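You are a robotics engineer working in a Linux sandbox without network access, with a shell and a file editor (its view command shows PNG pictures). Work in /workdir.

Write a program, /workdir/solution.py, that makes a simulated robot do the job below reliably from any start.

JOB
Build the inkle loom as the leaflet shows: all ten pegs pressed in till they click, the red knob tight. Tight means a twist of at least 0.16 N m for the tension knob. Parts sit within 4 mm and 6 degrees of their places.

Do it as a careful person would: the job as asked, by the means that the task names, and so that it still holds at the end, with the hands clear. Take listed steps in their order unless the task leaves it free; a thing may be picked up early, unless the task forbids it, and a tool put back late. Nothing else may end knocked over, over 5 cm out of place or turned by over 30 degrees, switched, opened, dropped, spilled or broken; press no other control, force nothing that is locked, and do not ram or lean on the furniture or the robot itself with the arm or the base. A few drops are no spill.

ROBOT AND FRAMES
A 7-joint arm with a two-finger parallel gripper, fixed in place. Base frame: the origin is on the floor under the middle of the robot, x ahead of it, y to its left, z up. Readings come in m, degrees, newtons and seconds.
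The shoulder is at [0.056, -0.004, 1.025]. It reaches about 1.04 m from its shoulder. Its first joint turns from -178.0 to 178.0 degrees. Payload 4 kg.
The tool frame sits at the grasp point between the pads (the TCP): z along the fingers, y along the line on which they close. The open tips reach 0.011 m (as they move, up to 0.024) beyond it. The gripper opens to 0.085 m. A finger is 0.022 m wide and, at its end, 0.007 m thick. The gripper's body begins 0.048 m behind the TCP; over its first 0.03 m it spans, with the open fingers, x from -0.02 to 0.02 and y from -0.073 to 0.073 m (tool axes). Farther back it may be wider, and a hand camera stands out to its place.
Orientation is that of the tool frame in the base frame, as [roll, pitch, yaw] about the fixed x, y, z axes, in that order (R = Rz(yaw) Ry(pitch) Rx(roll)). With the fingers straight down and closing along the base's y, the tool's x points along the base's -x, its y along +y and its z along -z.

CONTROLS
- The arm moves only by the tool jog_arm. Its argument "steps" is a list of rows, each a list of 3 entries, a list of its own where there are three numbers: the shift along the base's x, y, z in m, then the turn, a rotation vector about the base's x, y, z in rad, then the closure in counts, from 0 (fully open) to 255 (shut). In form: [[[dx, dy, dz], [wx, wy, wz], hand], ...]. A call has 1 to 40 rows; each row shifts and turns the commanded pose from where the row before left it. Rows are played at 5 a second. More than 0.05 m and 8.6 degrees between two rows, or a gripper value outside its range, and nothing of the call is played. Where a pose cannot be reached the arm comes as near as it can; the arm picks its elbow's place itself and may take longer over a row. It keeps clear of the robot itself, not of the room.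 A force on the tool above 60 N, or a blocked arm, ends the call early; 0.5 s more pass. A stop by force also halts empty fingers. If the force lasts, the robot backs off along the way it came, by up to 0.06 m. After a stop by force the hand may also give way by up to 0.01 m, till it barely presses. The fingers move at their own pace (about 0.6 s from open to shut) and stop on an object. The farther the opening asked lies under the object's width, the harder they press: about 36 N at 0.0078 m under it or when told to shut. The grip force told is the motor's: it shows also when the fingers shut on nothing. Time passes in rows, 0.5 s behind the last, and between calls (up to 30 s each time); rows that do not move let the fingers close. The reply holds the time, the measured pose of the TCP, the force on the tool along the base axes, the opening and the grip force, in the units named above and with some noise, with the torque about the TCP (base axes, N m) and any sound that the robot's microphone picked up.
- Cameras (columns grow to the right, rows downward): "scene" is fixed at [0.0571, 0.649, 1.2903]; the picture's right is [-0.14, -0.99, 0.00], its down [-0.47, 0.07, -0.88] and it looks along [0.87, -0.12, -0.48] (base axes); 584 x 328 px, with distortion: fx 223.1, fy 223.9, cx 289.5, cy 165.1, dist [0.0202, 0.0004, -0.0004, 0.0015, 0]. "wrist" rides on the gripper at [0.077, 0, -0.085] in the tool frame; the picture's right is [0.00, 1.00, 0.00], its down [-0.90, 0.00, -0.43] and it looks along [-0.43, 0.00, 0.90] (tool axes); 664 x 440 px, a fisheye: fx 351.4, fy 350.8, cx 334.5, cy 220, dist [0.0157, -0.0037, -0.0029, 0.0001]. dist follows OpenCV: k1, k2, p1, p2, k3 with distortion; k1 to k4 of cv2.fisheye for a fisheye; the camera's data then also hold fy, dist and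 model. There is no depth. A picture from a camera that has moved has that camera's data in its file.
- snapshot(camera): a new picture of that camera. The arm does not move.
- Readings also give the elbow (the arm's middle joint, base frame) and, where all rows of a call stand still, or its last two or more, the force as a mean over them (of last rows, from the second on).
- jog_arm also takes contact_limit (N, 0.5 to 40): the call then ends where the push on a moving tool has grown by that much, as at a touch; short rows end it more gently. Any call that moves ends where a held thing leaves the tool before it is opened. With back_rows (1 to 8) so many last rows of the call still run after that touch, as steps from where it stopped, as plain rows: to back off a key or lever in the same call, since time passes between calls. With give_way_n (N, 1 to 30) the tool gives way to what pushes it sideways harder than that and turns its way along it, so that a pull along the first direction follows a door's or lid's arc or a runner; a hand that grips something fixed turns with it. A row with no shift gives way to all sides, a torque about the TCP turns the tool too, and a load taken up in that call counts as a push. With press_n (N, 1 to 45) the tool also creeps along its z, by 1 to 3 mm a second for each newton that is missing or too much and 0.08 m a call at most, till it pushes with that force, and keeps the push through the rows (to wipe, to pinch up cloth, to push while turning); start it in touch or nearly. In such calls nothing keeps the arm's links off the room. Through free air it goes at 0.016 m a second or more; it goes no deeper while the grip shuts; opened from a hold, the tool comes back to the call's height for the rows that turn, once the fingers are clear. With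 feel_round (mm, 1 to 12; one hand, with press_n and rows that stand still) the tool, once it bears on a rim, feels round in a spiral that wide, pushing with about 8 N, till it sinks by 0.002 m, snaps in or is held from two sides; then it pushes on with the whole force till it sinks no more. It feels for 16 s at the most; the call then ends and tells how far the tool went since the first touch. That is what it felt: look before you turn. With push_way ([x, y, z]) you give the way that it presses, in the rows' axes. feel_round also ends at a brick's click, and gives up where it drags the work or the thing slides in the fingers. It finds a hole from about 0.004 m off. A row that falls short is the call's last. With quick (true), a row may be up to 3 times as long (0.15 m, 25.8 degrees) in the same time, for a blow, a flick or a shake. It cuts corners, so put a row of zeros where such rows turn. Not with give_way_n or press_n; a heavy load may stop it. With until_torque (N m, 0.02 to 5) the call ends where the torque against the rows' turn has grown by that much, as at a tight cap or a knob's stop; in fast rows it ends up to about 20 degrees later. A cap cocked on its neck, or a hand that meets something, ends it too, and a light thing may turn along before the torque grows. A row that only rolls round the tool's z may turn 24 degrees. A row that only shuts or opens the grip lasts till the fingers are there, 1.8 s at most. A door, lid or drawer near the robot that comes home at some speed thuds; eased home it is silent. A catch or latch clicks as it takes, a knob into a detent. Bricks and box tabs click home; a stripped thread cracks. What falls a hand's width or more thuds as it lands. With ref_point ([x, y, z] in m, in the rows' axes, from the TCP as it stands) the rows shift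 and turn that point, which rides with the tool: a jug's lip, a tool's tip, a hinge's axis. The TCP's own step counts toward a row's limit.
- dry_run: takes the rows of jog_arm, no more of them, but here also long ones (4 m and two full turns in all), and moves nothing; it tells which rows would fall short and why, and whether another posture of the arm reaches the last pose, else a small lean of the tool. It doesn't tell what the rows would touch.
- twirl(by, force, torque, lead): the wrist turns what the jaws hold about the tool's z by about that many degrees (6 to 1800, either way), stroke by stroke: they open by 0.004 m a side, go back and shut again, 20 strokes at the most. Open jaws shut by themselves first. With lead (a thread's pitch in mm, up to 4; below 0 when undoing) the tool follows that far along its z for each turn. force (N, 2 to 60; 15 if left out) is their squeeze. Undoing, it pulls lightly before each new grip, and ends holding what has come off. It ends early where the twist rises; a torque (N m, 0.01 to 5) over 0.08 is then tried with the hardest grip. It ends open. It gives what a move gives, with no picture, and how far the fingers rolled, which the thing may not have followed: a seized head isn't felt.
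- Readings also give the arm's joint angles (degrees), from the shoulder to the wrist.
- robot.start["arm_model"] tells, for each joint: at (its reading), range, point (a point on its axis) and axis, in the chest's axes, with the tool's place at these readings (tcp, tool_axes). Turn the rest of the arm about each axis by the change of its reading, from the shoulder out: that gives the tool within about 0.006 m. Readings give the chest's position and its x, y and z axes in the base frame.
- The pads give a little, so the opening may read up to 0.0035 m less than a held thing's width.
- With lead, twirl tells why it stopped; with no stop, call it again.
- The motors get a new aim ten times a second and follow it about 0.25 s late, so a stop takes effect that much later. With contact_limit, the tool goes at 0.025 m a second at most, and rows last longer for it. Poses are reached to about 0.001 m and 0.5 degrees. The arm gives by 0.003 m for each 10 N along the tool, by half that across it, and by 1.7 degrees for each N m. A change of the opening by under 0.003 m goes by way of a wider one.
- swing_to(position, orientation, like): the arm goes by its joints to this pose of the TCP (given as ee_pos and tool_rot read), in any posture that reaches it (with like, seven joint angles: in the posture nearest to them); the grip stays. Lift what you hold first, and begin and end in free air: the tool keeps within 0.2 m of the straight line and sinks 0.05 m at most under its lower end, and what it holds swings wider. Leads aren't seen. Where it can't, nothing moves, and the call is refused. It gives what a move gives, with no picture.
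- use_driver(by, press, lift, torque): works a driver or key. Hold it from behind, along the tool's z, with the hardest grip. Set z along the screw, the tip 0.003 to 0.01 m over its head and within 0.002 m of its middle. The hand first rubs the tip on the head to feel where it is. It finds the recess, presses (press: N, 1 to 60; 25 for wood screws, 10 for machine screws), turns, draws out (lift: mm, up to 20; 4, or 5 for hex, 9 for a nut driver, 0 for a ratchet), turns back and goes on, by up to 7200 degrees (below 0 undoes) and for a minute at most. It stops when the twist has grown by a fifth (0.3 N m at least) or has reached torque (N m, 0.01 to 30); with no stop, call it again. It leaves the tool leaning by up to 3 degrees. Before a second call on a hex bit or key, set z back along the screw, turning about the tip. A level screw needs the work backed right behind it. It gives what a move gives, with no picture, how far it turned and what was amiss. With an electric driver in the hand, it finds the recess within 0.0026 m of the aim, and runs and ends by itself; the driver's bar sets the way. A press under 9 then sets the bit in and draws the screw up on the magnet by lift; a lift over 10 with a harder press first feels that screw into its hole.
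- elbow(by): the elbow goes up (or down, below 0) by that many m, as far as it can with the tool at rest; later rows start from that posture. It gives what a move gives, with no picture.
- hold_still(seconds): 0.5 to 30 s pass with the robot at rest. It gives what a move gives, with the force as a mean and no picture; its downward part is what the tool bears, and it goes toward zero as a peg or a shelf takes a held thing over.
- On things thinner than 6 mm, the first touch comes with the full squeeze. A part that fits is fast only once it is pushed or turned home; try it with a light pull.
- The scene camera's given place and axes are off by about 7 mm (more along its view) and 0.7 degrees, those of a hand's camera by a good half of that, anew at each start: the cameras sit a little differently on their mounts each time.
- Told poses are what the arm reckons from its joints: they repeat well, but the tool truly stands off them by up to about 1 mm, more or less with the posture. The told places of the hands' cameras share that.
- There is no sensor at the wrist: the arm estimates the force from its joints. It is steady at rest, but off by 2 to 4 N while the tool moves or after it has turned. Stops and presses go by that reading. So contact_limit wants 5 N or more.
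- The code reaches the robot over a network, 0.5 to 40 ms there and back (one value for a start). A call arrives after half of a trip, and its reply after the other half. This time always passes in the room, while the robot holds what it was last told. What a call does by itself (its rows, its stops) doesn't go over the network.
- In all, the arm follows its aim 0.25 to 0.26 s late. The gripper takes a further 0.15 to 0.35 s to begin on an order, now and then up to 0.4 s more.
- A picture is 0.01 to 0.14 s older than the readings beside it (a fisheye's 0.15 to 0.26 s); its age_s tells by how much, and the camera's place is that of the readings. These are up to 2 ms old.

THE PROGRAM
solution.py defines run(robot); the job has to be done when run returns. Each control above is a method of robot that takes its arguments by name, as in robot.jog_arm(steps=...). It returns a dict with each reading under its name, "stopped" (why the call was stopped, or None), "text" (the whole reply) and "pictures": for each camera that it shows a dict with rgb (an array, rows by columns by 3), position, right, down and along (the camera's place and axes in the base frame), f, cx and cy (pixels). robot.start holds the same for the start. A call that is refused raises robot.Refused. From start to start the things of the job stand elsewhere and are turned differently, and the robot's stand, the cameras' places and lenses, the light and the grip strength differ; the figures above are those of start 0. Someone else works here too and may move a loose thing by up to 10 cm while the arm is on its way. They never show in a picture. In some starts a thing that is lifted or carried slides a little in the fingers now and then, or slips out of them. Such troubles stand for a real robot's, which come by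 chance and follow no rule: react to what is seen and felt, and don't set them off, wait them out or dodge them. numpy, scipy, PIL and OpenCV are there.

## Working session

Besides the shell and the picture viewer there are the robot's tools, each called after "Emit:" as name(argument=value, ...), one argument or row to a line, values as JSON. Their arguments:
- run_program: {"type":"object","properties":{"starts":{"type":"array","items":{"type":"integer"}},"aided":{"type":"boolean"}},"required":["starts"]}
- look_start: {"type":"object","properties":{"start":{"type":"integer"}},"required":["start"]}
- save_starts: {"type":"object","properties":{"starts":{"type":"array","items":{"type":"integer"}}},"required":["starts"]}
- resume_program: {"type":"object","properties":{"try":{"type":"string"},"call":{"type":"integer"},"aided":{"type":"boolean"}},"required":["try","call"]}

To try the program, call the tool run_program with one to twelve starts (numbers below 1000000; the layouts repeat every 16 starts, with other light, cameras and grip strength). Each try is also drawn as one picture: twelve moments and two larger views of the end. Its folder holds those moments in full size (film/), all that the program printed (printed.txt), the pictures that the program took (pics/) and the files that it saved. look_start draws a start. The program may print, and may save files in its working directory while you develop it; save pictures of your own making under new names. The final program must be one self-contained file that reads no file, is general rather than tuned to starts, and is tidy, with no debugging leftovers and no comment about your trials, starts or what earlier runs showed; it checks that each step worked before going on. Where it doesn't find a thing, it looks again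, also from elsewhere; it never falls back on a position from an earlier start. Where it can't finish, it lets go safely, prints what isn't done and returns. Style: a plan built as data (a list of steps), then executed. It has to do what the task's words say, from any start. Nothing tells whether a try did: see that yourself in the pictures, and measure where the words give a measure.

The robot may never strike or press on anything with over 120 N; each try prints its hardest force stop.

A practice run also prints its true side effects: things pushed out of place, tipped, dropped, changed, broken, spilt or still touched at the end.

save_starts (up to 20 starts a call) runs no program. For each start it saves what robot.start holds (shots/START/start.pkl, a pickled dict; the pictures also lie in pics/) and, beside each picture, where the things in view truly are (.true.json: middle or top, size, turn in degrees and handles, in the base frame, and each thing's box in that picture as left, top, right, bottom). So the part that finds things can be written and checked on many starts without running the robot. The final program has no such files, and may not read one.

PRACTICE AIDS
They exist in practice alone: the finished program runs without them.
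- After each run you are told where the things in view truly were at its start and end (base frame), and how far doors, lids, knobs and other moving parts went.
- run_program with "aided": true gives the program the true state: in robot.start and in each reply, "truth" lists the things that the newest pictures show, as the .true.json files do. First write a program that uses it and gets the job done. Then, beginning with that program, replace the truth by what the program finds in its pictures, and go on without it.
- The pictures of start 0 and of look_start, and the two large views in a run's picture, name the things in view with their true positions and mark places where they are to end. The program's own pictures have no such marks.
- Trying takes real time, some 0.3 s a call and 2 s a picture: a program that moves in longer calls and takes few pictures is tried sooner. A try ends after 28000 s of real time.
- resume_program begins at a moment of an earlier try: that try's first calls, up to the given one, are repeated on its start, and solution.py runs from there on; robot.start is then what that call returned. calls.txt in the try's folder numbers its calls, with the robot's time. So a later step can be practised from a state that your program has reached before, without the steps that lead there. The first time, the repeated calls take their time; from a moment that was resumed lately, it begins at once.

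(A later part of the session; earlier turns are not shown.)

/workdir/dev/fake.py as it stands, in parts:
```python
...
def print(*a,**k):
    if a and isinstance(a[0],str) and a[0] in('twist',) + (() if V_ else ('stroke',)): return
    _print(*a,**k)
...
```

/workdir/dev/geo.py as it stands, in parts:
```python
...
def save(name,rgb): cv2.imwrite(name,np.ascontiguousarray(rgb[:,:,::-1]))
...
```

Emit:
run_program(
  starts=[116,118,119,122,126,129],
  aided=false,
)

```text
start 116: the program ran to its end; ended at 1046 s after 717 calls; force stops 0; side effects: none; picture: runs/043_start116/film.png
truly, at the start (base frame, m): short post middle [0.781, 0.029, 0.758], turned 120.0 degrees; tall post middle [0.899, -0.069, 0.758], turned -45.0 degrees; medium post middle [0.82, -0.046, 0.758], turned -45.0 degrees; tension block middle [0.461, 0.174, 0.762], turned -60.0 degrees; brass washer middle [0.569, 0.131, 0.76], turned -45.0 degrees; warp peg middle [0.294, 0.421, 0.763], turned -45.0 degrees; warp peg middle [0.324, 0.391, 0.763], turned -45.0 degrees; warp peg middle [0.353, 0.362, 0.763], turned -45.0 degrees; warp peg middle [0.383, 0.332, 0.763], turned -45.0 degrees; warp peg middle [0.413, 0.302, 0.763], turned -45.0 degrees; warp peg middle [0.386, 0.513, 0.763], turned -45.0 degrees; warp peg middle [0.415, 0.483, 0.763], turned -45.0 degrees; warp peg middle [0.445, 0.454, 0.763], turned -45.0 degrees; warp peg middle [0.475, 0.424, 0.763], turned -45.0 degrees; warp peg middle [0.505, 0.394, 0.763], turned -45.0 degrees; tension knob middle [0.365, 0.214, 0.748], turned 90.0 degrees
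truly, at the end (base frame, m): short post middle [0.59, 0.355, 0.816], turned -45.0 degrees; tall post middle [0.649, 0.294, 0.876], turned -45.0 degrees; medium post middle [0.78, 0.164, 0.836], turned -45.0 degrees; tension block middle [0.697, 0.207, 0.796], turned -45.0 degrees; warp peg middle [0.752, 0.136, 0.894], turned -45.0 degrees; warp peg middle [0.753, 0.137, 0.813], turned -45.0 degrees; warp peg middle [0.621, 0.266, 0.933], turned -45.0 degrees; warp peg middle [0.622, 0.267, 0.854], turned -45.0 degrees; warp peg middle [0.623, 0.268, 0.814], turned -45.0 degrees; warp peg middle [0.753, 0.136, 0.853], turned -45.0 degrees; warp peg middle [0.621, 0.266, 0.974], turned -45.0 degrees; warp peg middle [0.621, 0.266, 0.894], turned -45.0 degrees; warp peg middle [0.562, 0.327, 0.854], turned -45.0 degrees; warp peg middle [0.562, 0.328, 0.814], turned -45.0 degrees; tension knob middle [0.718, 0.228, 0.817], turned -33.0 degrees; loom base middle [0.672, 0.246, 0.784], turned -45.0 degrees
set the tension block over the stud: the fingers did not get round the block
The loom is built.

start 118: the program ran to its end; ended at 992 s after 675 calls; force stops 0; side effects: none; picture: runs/043_start118/film.png
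truly, at the start (base frame, m): short post middle [0.813, -0.047, 0.758], turned -135.0 degrees; tall post middle [0.93, -0.184, 0.758], turned -9.0 degrees; medium post middle [0.929, 0.05, 0.758], turned 65.0 degrees; tension block middle [0.638, 0.015, 0.762], turned -50.0 degrees; brass washer middle [0.605, 0.095, 0.76], turned -45.0 degrees; warp peg middle [0.329, 0.386, 0.763], turned -45.0 degrees; warp peg middle [0.359, 0.356, 0.763], turned -45.0 degrees; warp peg middle [0.389, 0.326, 0.763], turned -45.0 degrees; warp peg middle [0.418, 0.297, 0.763], turned -45.0 degrees; warp peg middle [0.448, 0.267, 0.763], turned -45.0 degrees; warp peg middle [0.421, 0.478, 0.763], turned -45.0 degrees; warp peg middle [0.451, 0.448, 0.763], turned -45.0 degrees; warp peg middle [0.48, 0.418, 0.763], turned -45.0 degrees; warp peg middle [0.51, 0.389, 0.763], turned -45.0 degrees; warp peg middle [0.54, 0.359, 0.763], turned -45.0 degrees; tension knob middle [0.75, 0.029, 0.759], turned 106.0 degrees
truly, at the end (base frame, m): short post middle [0.623, 0.318, 0.816], turned -45.0 degrees; tall post middle [0.682, 0.256, 0.876], turned -45.0 degrees; medium post middle [0.813, 0.125, 0.836], turned -45.0 degrees; tension block middle [0.729, 0.169, 0.796], turned -46.0 degrees; warp peg middle [0.785, 0.098, 0.893], turned -46.0 degrees; warp peg middle [0.787, 0.099, 0.813], turned -46.0 degrees; warp peg middle [0.654, 0.228, 0.933], turned -45.0 degrees; warp peg middle [0.655, 0.229, 0.853], turned -45.0 degrees; warp peg middle [0.656, 0.23, 0.813], turned -46.0 degrees; warp peg middle [0.786, 0.098, 0.853], turned -46.0 degrees; warp peg middle [0.654, 0.228, 0.974], turned -45.0 degrees; warp peg middle [0.655, 0.229, 0.893], turned -45.0 degrees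; warp peg middle [0.596, 0.291, 0.854], turned -45.0 degrees; warp peg middle [0.596, 0.291, 0.814], turned -45.0 degrees; tension knob middle [0.751, 0.19, 0.817], turned 12.0 degrees; loom base middle [0.705, 0.208, 0.784], turned -45.0 degrees
The loom is built.

start 119: the program ran to its end; ended at 1014 s after 699 calls; force stops 0; side effects: none; picture: runs/043_start119/film.png
truly, at the start (base frame, m): short post middle [0.719, 0.026, 0.758], turned -45.0 degrees; tall post middle [0.864, -0.034, 0.758], turned -45.0 degrees; medium post middle [0.784, -0.011, 0.758], turned -45.0 degrees; tension block middle [0.442, 0.237, 0.762], turned 73.0 degrees; warp peg middle [0.258, 0.456, 0.763], turned -45.0 degrees; warp peg middle [0.288, 0.427, 0.763], turned -45.0 degrees; warp peg middle [0.318, 0.397, 0.763], turned -45.0 degrees; warp peg middle [0.348, 0.367, 0.763], turned -45.0 degrees; warp peg middle [0.377, 0.338, 0.763], turned -45.0 degrees; warp peg middle [0.35, 0.548, 0.763], turned -45.0 degrees; warp peg middle [0.38, 0.519, 0.763], turned -45.0 degrees; warp peg middle [0.41, 0.489, 0.763], turned -45.0 degrees; warp peg middle [0.439, 0.459, 0.763], turned -45.0 degrees; warp peg middle [0.469, 0.43, 0.763], turned -45.0 degrees; tension knob middle [0.511, 0.084, 0.754], turned 110.0 degrees
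truly, at the end (base frame, m): short post middle [0.553, 0.389, 0.816], turned -45.0 degrees; tall post middle [0.612, 0.328, 0.876], turned -45.0 degrees; medium post middle [0.744, 0.198, 0.836], turned -45.0 degrees; tension block middle [0.662, 0.241, 0.796], turned -45.0 degrees; warp peg middle [0.716, 0.17, 0.893], turned -45.0 degrees; warp peg middle [0.717, 0.171, 0.813], turned -45.0 degrees; warp peg middle [0.585, 0.3, 0.933], turned -45.0 degrees; warp peg middle [0.586, 0.301, 0.854], turned -45.0 degrees; warp peg middle [0.587, 0.302, 0.814], turned -45.0 degrees; warp peg middle [0.717, 0.17, 0.853], turned -45.0 degrees; warp peg middle [0.584, 0.299, 0.973], turned -45.0 degrees; warp peg middle [0.585, 0.3, 0.893], turned -45.0 degrees; warp peg middle [0.525, 0.362, 0.854], turned -45.0 degrees; warp peg middle [0.525, 0.361, 0.813], turned -45.0 degrees; tension knob middle [0.681, 0.263, 0.817], turned 0.0 degrees; loom base middle [0.635, 0.28, 0.784], turned -45.0 degrees
The loom is built.

start 122: the program ran to its end; ended at 787 s after 346 calls; force stops 0; side effects: none; picture: runs/043_start122/film.png
truly, at the start (base frame, m): short post middle [0.87, 0.121, 0.758], turned 105.0 degrees; tall post middle [1.007, -0.031, 0.755], turned -163.0 degrees; medium post middle [0.635, 0.171, 0.758], turned -41.0 degrees; tension block middle [0.527, 0.315, 0.762], turned -45.0 degrees; brass washer middle [0.605, 0.237, 0.76], turned -45.0 degrees; warp peg middle [0.329, 0.527, 0.763], turned -45.0 degrees; warp peg middle [0.359, 0.497, 0.763], turned -45.0 degrees; warp peg middle [0.389, 0.468, 0.763], turned -45.0 degrees; warp peg middle [0.418, 0.438, 0.763], turned -45.0 degrees; warp peg middle [0.448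, 0.408, 0.763], turned -45.0 degrees; warp peg middle [0.421, 0.619, 0.763], turned -45.0 degrees; warp peg middle [0.451, 0.589, 0.763], turned -45.0 degrees; warp peg middle [0.48, 0.56, 0.763], turned -45.0 degrees; warp peg middle [0.51, 0.53, 0.763], turned -45.0 degrees; warp peg middle [0.54, 0.5, 0.763], turned -45.0 degrees; tension knob middle [0.412, 0.324, 0.753], turned 112.0 degrees
truly, at the end (base frame, m): short post middle [0.87, 0.121, 0.758], turned 105.0 degrees; tall post middle [1.007, -0.031, 0.755], turned -163.0 degrees; medium post middle [0.635, 0.171, 0.758], turned -41.0 degrees; tension block middle [0.729, 0.311, 0.796], turned -45.0 degrees; brass washer middle [0.633, 0.238, 0.752], turned -100.0 degrees; warp peg middle [0.329, 0.527, 0.763], turned -45.0 degrees; warp peg middle [0.359, 0.497, 0.763], turned -45.0 degrees; warp peg middle [0.389, 0.468, 0.763], turned -45.0 degrees; warp peg middle [0.418, 0.438, 0.763], turned -45.0 degrees; warp peg middle [0.448, 0.408, 0.763], turned -45.0 degrees; warp peg middle [0.421, 0.619, 0.763], turned -45.0 degrees; warp peg middle [0.451, 0.589, 0.763], turned -45.0 degrees; warp peg middle [0.48, 0.56, 0.763], turned -45.0 degrees; warp peg middle [0.51, 0.53, 0.763], turned -45.0 degrees; warp peg middle [0.54, 0.5, 0.763], turned -45.0 degrees; tension knob middle [0.412, 0.324, 0.753], turned 112.0 degrees
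set the tension block over the stud: the block has moved
put the washer on the stud: the washer cannot be taken the right way round
put the washer on the stud: the washer lies where it cannot be taken
put the washer on the stud: the washer cannot be taken the right way round
put the washer on the stud: the washer cannot be taken the right way round
put the washer on the stud: the washer cannot be taken the right way round
Not done: put the washer on the stud; start the knob on the stud; wind the knob down; line the block up; turn the knob tight; stand the short post in its mortise; stand the medium post in its mortise; stand the tall post in its mortise; press peg 1 into the short post; press peg 2 into the short post; press peg 1 into the tall post; press peg 2 into the tall post; press peg 3 into the tall post; press peg 4 into the tall post; press peg 5 into the tall post; press peg 1 into the medium post; press peg 2 into the medium post; press peg 3 into the medium post; take the hand clear

start 126: the program ran to its end; ended at 1107 s after 767 calls; force stops 0; side effects: none; picture: runs/043_start126/film.png
truly, at the start (base frame, m): short post middle [0.853, -0.027, 0.758], turned -33.0 degrees; tall post middle [1.007, -0.14, 0.758], turned -44.0 degrees; medium post middle [0.733, -0.122, 0.758], turned 51.0 degrees; tension block middle [0.563, 0.101, 0.762], turned -128.0 degrees; brass washer middle [0.605, 0.025, 0.76], turned -45.0 degrees; warp peg middle [0.329, 0.315, 0.763], turned -45.0 degrees; warp peg middle [0.359, 0.285, 0.763], turned -45.0 degrees; warp peg middle [0.388, 0.256, 0.763], turned -45.0 degrees; warp peg middle [0.418, 0.226, 0.763], turned -45.0 degrees; warp peg middle [0.448, 0.196, 0.763], turned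 -45.0 degrees; warp peg middle [0.421, 0.407, 0.763], turned -45.0 degrees; warp peg middle [0.451, 0.377, 0.763], turned -45.0 degrees; warp peg middle [0.48, 0.348, 0.763], turned -45.0 degrees; warp peg middle [0.51, 0.318, 0.763], turned -45.0 degrees; warp peg middle [0.54, 0.288, 0.763], turned -45.0 degrees; tension knob middle [0.543, 0.01, 0.759], turned -161.0 degrees
truly, at the end (base frame, m): short post middle [0.623, 0.247, 0.816], turned -46.0 degrees; tall post middle [0.681, 0.185, 0.876], turned -46.0 degrees; medium post middle [0.811, 0.053, 0.836], turned -46.0 degrees; tension block middle [0.728, 0.098, 0.796], turned -46.0 degrees; warp peg middle [0.783, 0.025, 0.894], turned -46.0 degrees; warp peg middle [0.784, 0.027, 0.813], turned -46.0 degrees; warp peg middle [0.653, 0.158, 0.933], turned -46.0 degrees; warp peg middle [0.655, 0.16, 0.854], turned -46.0 degrees; warp peg middle [0.655, 0.16, 0.813], turned -46.0 degrees; warp peg middle [0.784, 0.027, 0.853], turned -47.0 degrees; warp peg middle [0.652, 0.157, 0.974], turned -45.0 degrees; warp peg middle [0.654, 0.158, 0.893], turned -46.0 degrees; warp peg middle [0.596, 0.22, 0.854], turned -46.0 degrees; warp peg middle [0.595, 0.22, 0.813], turned -46.0 degrees; tension knob middle [0.75, 0.119, 0.817], turned 108.0 degrees; loom base middle [0.704, 0.137, 0.784], turned -46.0 degrees
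set the tension block over the stud: the fingers did not get round the block
set the tension block over the stud: a move was cut short (stopped in row 2: the held thing left the tool; the commanded pose is now the measured one)
The loom is built.

start 129: the program ran to its end; ended at 170 s after 58 calls; force stops 0; side effects: none; picture: runs/043_start129/film.png
truly, at the start (base frame, m): short post middle [0.684, -0.009, 0.758], turned -45.0 degrees; tall post middle [0.801, -0.136, 0.758], turned -23.0 degrees; medium post middle [0.749, -0.046, 0.758], turned -45.0 degrees; tension block middle [0.417, 0.104, 0.762], turned 20.0 degrees; warp peg middle [0.223, 0.421, 0.763], turned -45.0 degrees; warp peg middle [0.253, 0.391, 0.763], turned -45.0 degrees; warp peg middle [0.282, 0.362, 0.763], turned -45.0 degrees; warp peg middle [0.312, 0.332, 0.763], turned -45.0 degrees; warp peg middle [0.342, 0.302, 0.763], turned -45.0 degrees; warp peg middle [0.315, 0.513, 0.763], turned -45.0 degrees; warp peg middle [0.345, 0.483, 0.763], turned -45.0 degrees; warp peg middle [0.374, 0.454, 0.763], turned -45.0 degrees; warp peg middle [0.404, 0.424, 0.763], turned -45.0 degrees; warp peg middle [0.434, 0.394, 0.763], turned -45.0 degrees; tension knob middle [0.525, 0.034, 0.759], turned 26.0 degrees
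truly, at the end (base frame, m): short post middle [0.684, -0.009, 0.758], turned -45.0 degrees; tall post middle [0.801, -0.136, 0.758], turned -23.0 degrees; medium post middle [0.749, -0.046, 0.758], turned -45.0 degrees; tension block middle [0.417, 0.104, 0.762], turned 20.0 degrees; warp peg middle [0.223, 0.421, 0.763], turned -45.0 degrees; warp peg middle [0.253, 0.391, 0.763], turned -45.0 degrees; warp peg middle [0.282, 0.362, 0.763], turned -45.0 degrees; warp peg middle [0.312, 0.332, 0.763], turned -45.0 degrees; warp peg middle [0.342, 0.302, 0.763], turned -45.0 degrees; warp peg middle [0.315, 0.513, 0.763], turned -45.0 degrees; warp peg middle [0.345, 0.483, 0.763], turned -45.0 degrees; warp peg middle [0.374, 0.454, 0.763], turned -45.0 degrees; warp peg middle [0.404, 0.424, 0.763], turned -45.0 degrees; warp peg middle [0.434, 0.394, 0.763], turned -45.0 degrees; tension knob middle [0.525, 0.034, 0.759], turned 26.0 degrees
find the base and the parts: a move was cut short (out of reach)
find the base and the parts: a move was cut short (out of reach)
find the base and the parts: a move was cut short (out of reach)
find the base and the parts: a move was cut short (out of reach)
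find the base and the parts: a move was cut short (out of reach)
Not done: find the base and the parts; set the tension block over the stud; put the washer on the stud; start the knob on the stud; wind the knob down; line the block up; turn the knob tight; stand the short post in its mortise; stand the medium post in its mortise; stand the tall post in its mortise; press peg 1 into the short post; press peg 2 into the short post; press peg 1 into the tall post; press peg 2 into the tall post; press peg 3 into the tall post; press peg 4 into the tall post; press peg 5 into the tall post; press peg 1 into the medium post; press peg 2 into the medium post; press peg 3 into the medium post; take the hand clear
```

```bash
cd /workdir; cp solution.py tmp/final_043.py; cat runs/043_start129/calls.txt | tr '\n' ';' | head -c 2500; echo; ls runs/043_start129 runs/043_start129/pics | head -60; cat runs/043_start122/calls.txt | sed -n 1,140p | tr '\n' ';'
```

```text
1 3.4 s jog_arm;2 4.0 s jog_arm;3 4.0 s snapshot;4 10.2 s jog_arm;5 10.9 s jog_arm;6 10.9 s snapshot;7 21.9 s jog_arm;8 22.6 s jog_arm;9 22.6 s snapshot;10 31.9 s jog_arm;11 32.6 s jog_arm;12 32.6 s snapshot;13 40.8 s jog_arm;14 44.1 s jog_arm;15 44.8 s jog_arm;16 44.8 s snapshot;17 51.5 s jog_arm;18 52.2 s jog_arm;19 52.2 s snapshot;20 60.6 s jog_arm;21 61.3 s jog_arm;22 61.3 s snapshot;23 68.6 s jog_arm;24 69.9 s jog_arm;25 70.6 s jog_arm;26 70.6 s snapshot;27 77.1 s jog_arm;28 77.8 s jog_arm;29 77.8 s snapshot;30 86.1 s jog_arm;31 86.8 s jog_arm;32 86.8 s snapshot;33 94.5 s jog_arm;34 95.9 s jog_arm;35 96.6 s jog_arm;36 96.6 s snapshot;37 102.6 s jog_arm;38 103.3 s jog_arm;39 103.3 s snapshot;40 111.4 s jog_arm;41 112.1 s jog_arm;42 112.1 s snapshot;43 120.5 s jog_arm;44 121.6 s jog_arm;45 122.3 s jog_arm;46 122.3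 s snapshot;47 129.3 s jog_arm;48 130.0 s jog_arm;49 130.0 s snapshot;50 138.6 s jog_arm;51 139.2 s jog_arm;52 139.2 s snapshot;53 146.4 s jog_arm;54 158.9 s swing_to;55 159.7 s jog_arm;56 160.4 s jog_arm;57 160.4 s snapshot;58 169.7 s jog_arm;
runs/043_start129:
calls.txt
film
film.png
pics
printed.txt
solution.py

runs/043_start129/pics:
000_scene.json
000_scene.png
000_wrist.json
000_wrist.png
003_wrist.json
003_wrist.png
007_wrist.json
007_wrist.png
011_wrist.json
011_wrist.png
015_wrist.json
015_wrist.png
020_wrist.json
020_wrist.png
024_wrist.json
024_wrist.png
028_wrist.json
028_wrist.png
033_wrist.json
033_wrist.png
037_wrist.json
037_wrist.png
041_wrist.json
041_wrist.png
046_wrist.json
046_wrist.png
050_wrist.json
050_wrist.png
054_wrist.json
054_wrist.png
059_wrist.json
059_wrist.png
063_wrist.json
063_wrist.png
067_wrist.json
067_wrist.png
074_wrist.json
074_wrist.png
1 4.2 s jog_arm;2 4.9 s jog_arm;3 5.0 s snapshot;4 13.5 s jog_arm;5 14.2 s jog_arm;6 14.2 s snapshot;7 16.8 s jog_arm;8 17.6 s jog_arm;9 17.6 s snapshot;10 20.3 s jog_arm;11 21.0 s jog_arm;12 21.1 s snapshot;13 24.0 s jog_arm;14 24.7 s jog_arm;15 24.7 s snapshot;16 26.9 s jog_arm;17 27.6 s jog_arm;18 27.7 s snapshot;19 29.4 s jog_arm;20 30.2 s jog_arm;21 30.2 s snapshot;22 32.1 s jog_arm;23 32.8 s jog_arm;24 32.8 s snapshot;25 34.4 s jog_arm;26 35.1 s jog_arm;27 35.1 s snapshot;28 36.8 s jog_arm;29 37.5 s jog_arm;30 37.6 s snapshot;31 39.1 s jog_arm;32 39.9 s jog_arm;33 39.9 s snapshot;34 41.4 s jog_arm;35 42.2 s jog_arm;36 42.2 s snapshot;37 61.2 s jog_arm;38 62.0 s jog_arm;39 62.0 s snapshot;40 63.7 s jog_arm;41 64.4 s jog_arm;42 64.4 s snapshot;43 67.0 s jog_arm;44 67.7 s jog_arm;45 67.8 s snapshot;46 69.8 s jog_arm;47 70.5 s jog_arm;48 70.5 s snapshot;49 72.6 s jog_arm;50 73.3 s jog_arm;51 73.3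 s snapshot;52 75.2 s jog_arm;53 75.9 s jog_arm;54 75.9 s snapshot;55 78.6 s jog_arm;56 79.3 s jog_arm;57 79.3 s snapshot;58 80.3 s jog_arm;59 82.0 s jog_arm;60 83.7 s jog_arm;61 84.6 s jog_arm;62 86.5 s jog_arm;63 87.2 s jog_arm;64 87.2 s snapshot;65 88.5 s jog_arm;66 91.2 s jog_arm;67 92.3 s jog_arm;68 93.6 s jog_arm;69 94.3 s jog_arm;70 94.3 s snapshot;71 97.6 s jog_arm;72 98.4 s jog_arm;73 98.4 s snapshot;74 101.1 s jog_arm;75 101.9 s jog_arm;76 101.9 s snapshot;77 122.8 s jog_arm;78 126.3 s jog_arm;79 130.1 s jog_arm;80 131.0 s jog_arm;81 133.8 s jog_arm;82 134.5 s jog_arm;83 134.5 s snapshot;84 136.3 s jog_arm;85 137.1 s jog_arm;86 137.1 s snapshot;87 141.4 s jog_arm;88 145.2 s jog_arm;89 148.9 s jog_arm;90 149.8 s jog_arm;91 152.0 s jog_arm;92 152.7 s jog_arm;93 152.7 s snapshot;94 154.3 s jog_arm;95 155.0 s jog_arm;96 155.0 s snapshot;97 159.6 s jog_arm;98 163.3 s jog_arm;99 167.1 s jog_arm;100 168.0 s jog_arm;101 170.1 s jog_arm;102 170.8 s jog_arm;103 170.8 s snapshot;104 173.2 s jog_arm;105 174.7 s jog_arm;106 174.7 s snapshot;107 178.7 s jog_arm;108 182.5 s jog_arm;109 186.0 s jog_arm;110 186.9 s jog_arm;111 189.0 s jog_arm;112 189.8 s jog_arm;113 189.8 s snapshot;114 191.4 s jog_arm;115 192.1 s jog_arm;116 192.1 s snapshot;117 197.4 s jog_arm;118 200.9 s jog_arm;119 204.6 s jog_arm;120 205.6 s jog_arm;121 207.7 s jog_arm;122 208.4 s jog_arm;123 208.4 s snapshot;124 210.2 s jog_arm;125 211.0 s jog_arm;126 211.0 s snapshot;127 216.5 s jog_arm;128 220.2 s jog_arm;129 223.7 s jog_arm;130 224.7 s jog_arm;131 226.4 s jog_arm;132 227.2 s jog_arm;133 227.2 s snapshot;134 229.2 s jog_arm;135 229.9 s jog_arm;136 229.9 s snapshot;137 232.3 s jog_arm;138 233.8 s jog_arm;139 233.8 s snapshot;140 258.5 s jog_arm;
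```

View /workdir/runs/043_start129/film.png

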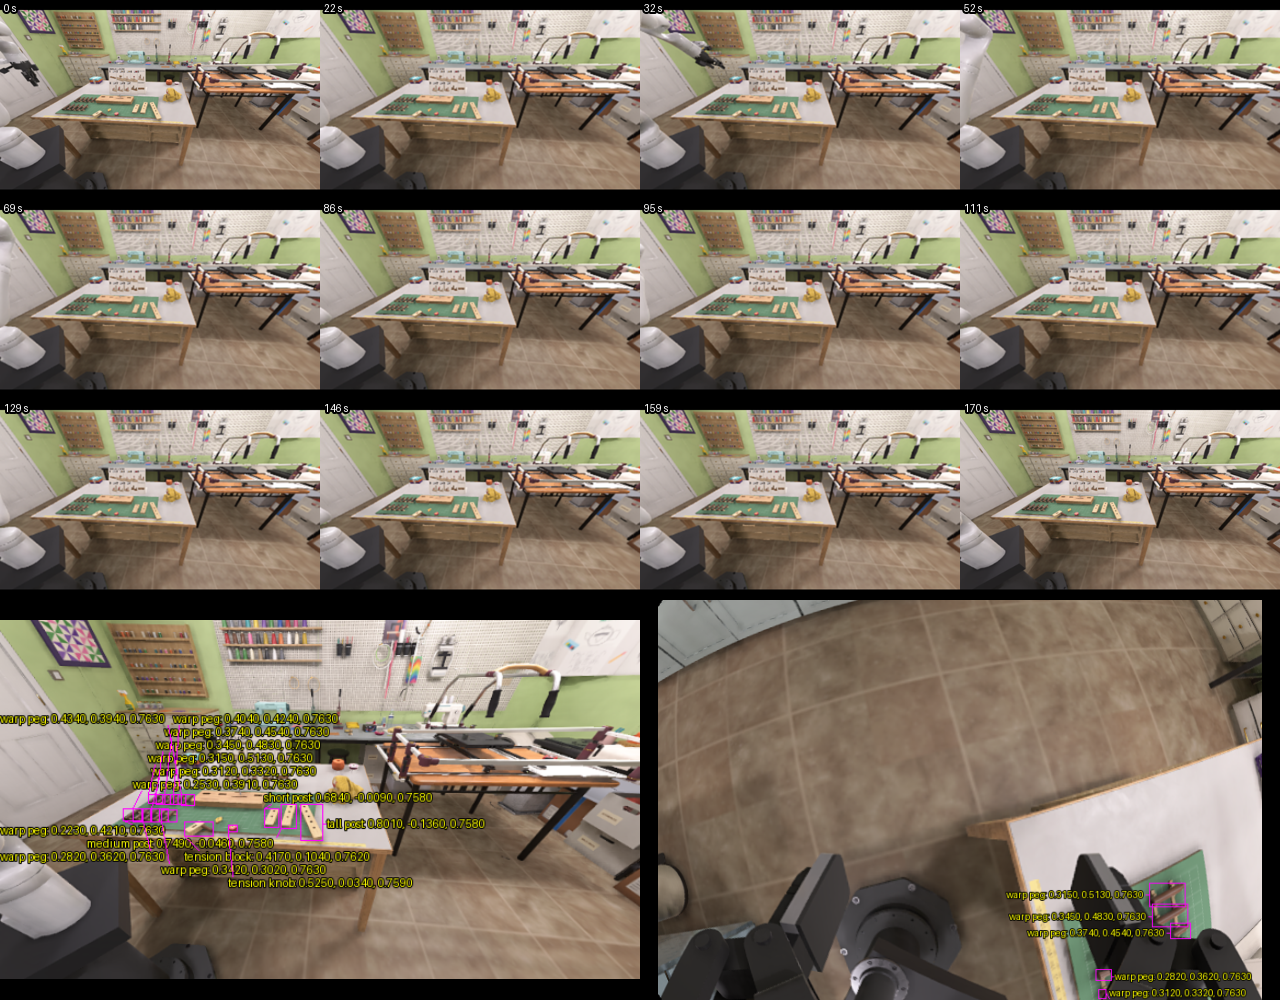

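View /workdir/runs/043_start122/film.png

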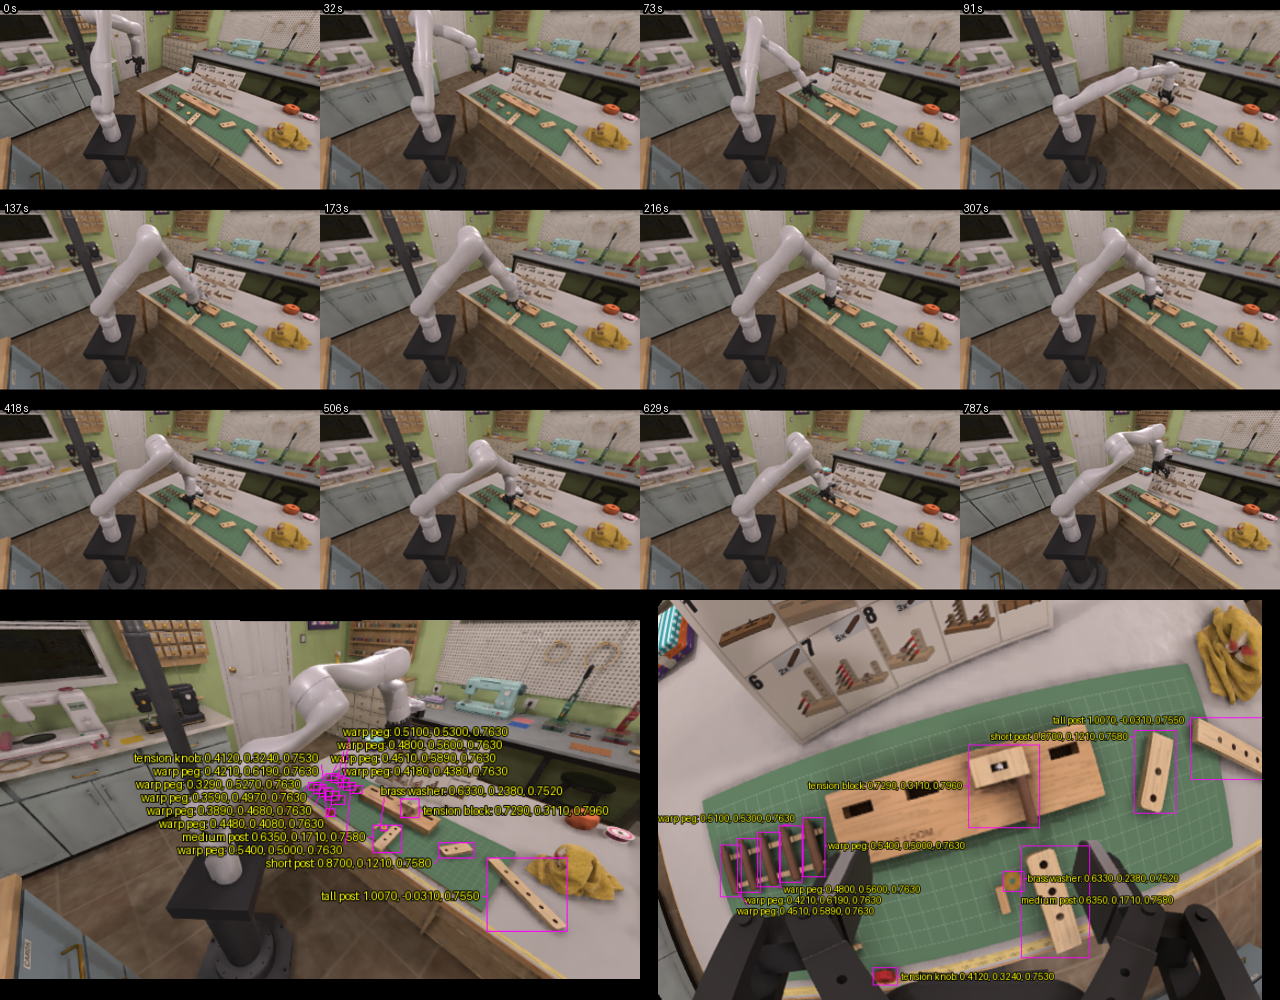

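```bash
cd /workdir && cat dev/mont.py; ls runs/043_start122/pics/*.png | head -30 | xargs -n1 basename | tr '\n' ' '; python3 - <<'EOF'
from PIL import Image
import glob
def mont(fs,out,c=3,s=0.64):
    ims=[Image.open(f).convert('RGB') for f in fs]; w,h=int(664*s),int(440*s)
    M=Image.new('RGB',(w*c,h*((len(ims)+c-1)//c)))
    for i,im in enumerate(ims): M.paste(im.resize((w,h)),(w*(i%c),h*(i//c)))
    M.save(out)
mont(sorted(glob.glob('runs/043_start129/pics/*wrist.png'))[:6],'tmp/a.png')
fs=sorted(glob.glob('runs/043_start122/pics/*wrist.png'))
print(fs[20:26])
mont(fs[22:26],'tmp/b.png',2,1)
EOF
```

```text
import sys,cv2,numpy as np,glob
def mont(files,out,cols=3,scale=1.0,rot=False):
    ims=[]
    for f in files:
        im=cv2.imread(f)
        if rot: im=im[::-1,::-1].copy()
        im=cv2.resize(im,None,fx=scale,fy=scale,interpolation=cv2.INTER_CUBIC if scale>1 else cv2.INTER_AREA)
        cv2.putText(im,f.split('/')[-1][:-4],(5,20),0,0.6,(0,255,255),2); ims.append(im)
    h=max(i.shape[0] for i in ims); w=max(i.shape[1] for i in ims)
    ims=[cv2.copyMakeBorder(i,0,h-i.shape[0],0,w-i.shape[1],cv2.BORDER_CONSTANT) for i in ims]
    while len(ims)%cols: ims.append(np.zeros_like(ims[0]))
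    cv2.imwrite(out,np.vstack([np.hstack(ims[i:i+cols]) for i in range(0,len(ims),cols)]))
if __name__=='__main__':
    mont(sys.argv[4:],sys.argv[1],int(sys.argv[2]),float(sys.argv[3]))
000_scene.png 000_wrist.png 003_wrist.png 007_wrist.png 010_wrist.png 014_wrist.png 017_wrist.png 021_wrist.png 024_wrist.png 028_wrist.png 031_wrist.png 035_wrist.png 038_wrist.png 041_wrist.png 045_wrist.png 048_wrist.png 052_wrist.png 055_wrist.png 059_wrist.png 062_wrist.png 066_wrist.png 074_wrist.png 081_wrist.png 085_wrist.png 088_wrist.png 097_wrist.png 101_wrist.png 109_wrist.png 113_wrist.png 121_wrist.png ['runs/043_start122/pics/074_wrist.png', 'runs/043_start122/pics/081_wrist.png', 'runs/043_start122/pics/085_wrist.png', 'runs/043_start122/pics/088_wrist.png', 'runs/043_start122/pics/097_wrist.png', 'runs/043_start122/pics/101_wrist.png']
```

View /workdir/tmp/a.png

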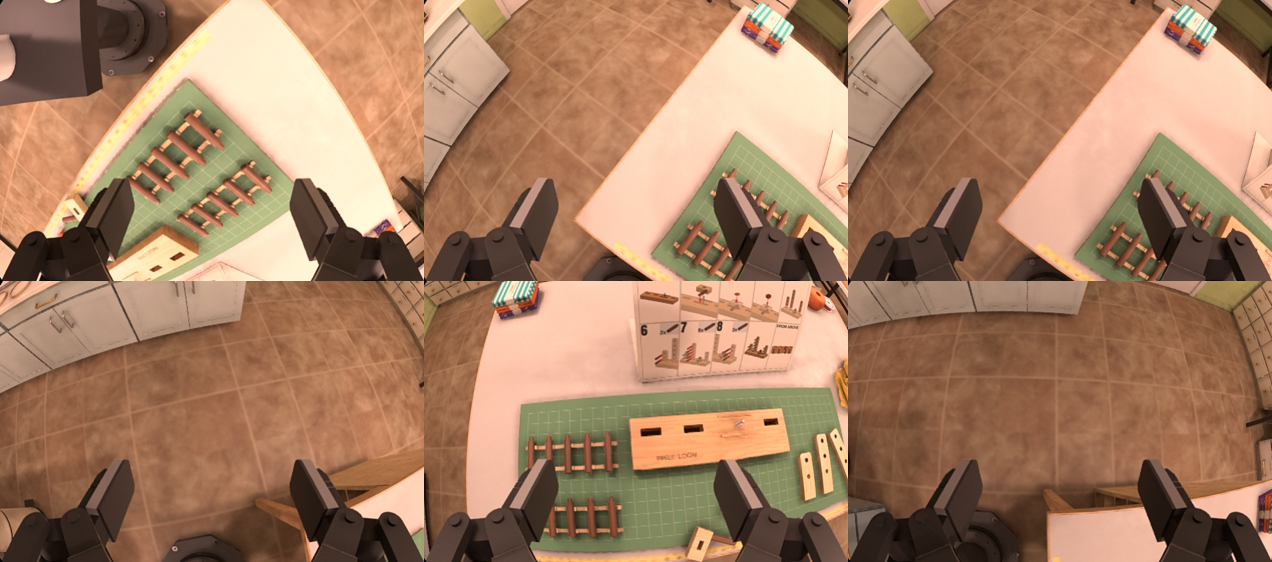

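View /workdir/tmp/b.png

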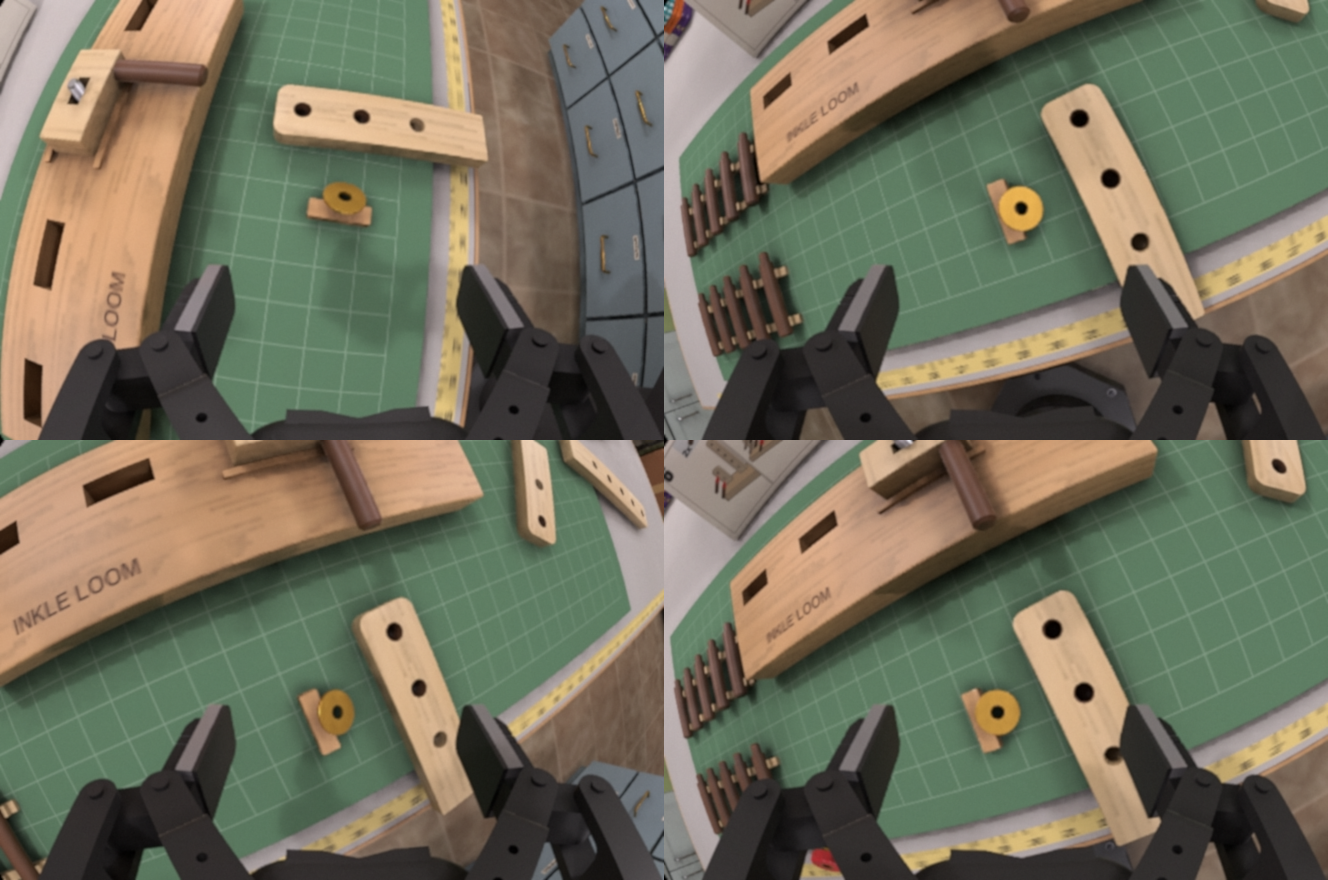

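```bash
cd /workdir && P=runs/043_start122/pics; python3 dev/mont.py tmp/a.png 3 0.64 $P/035_wrist.png $P/041_wrist.png $P/045_wrist.png $P/048_wrist.png $P/052_wrist.png $P/055_wrist.png $P/059_wrist.png $P/062_wrist.png $P/066_wrist.png; python3 - <<'EOF'
import numpy as np, cv2
im=cv2.imread('/workdir/runs/043_start129/pics/015_wrist.png')[...,::-1]
print(im[250:300,300:400].reshape(-1,3).mean(0), im[200:250,80:120].reshape(-1,3).mean(0))
EOF
```

```text
[192.1032 134.334   89.834 ] [252.8365 195.902  170.446 ]
```

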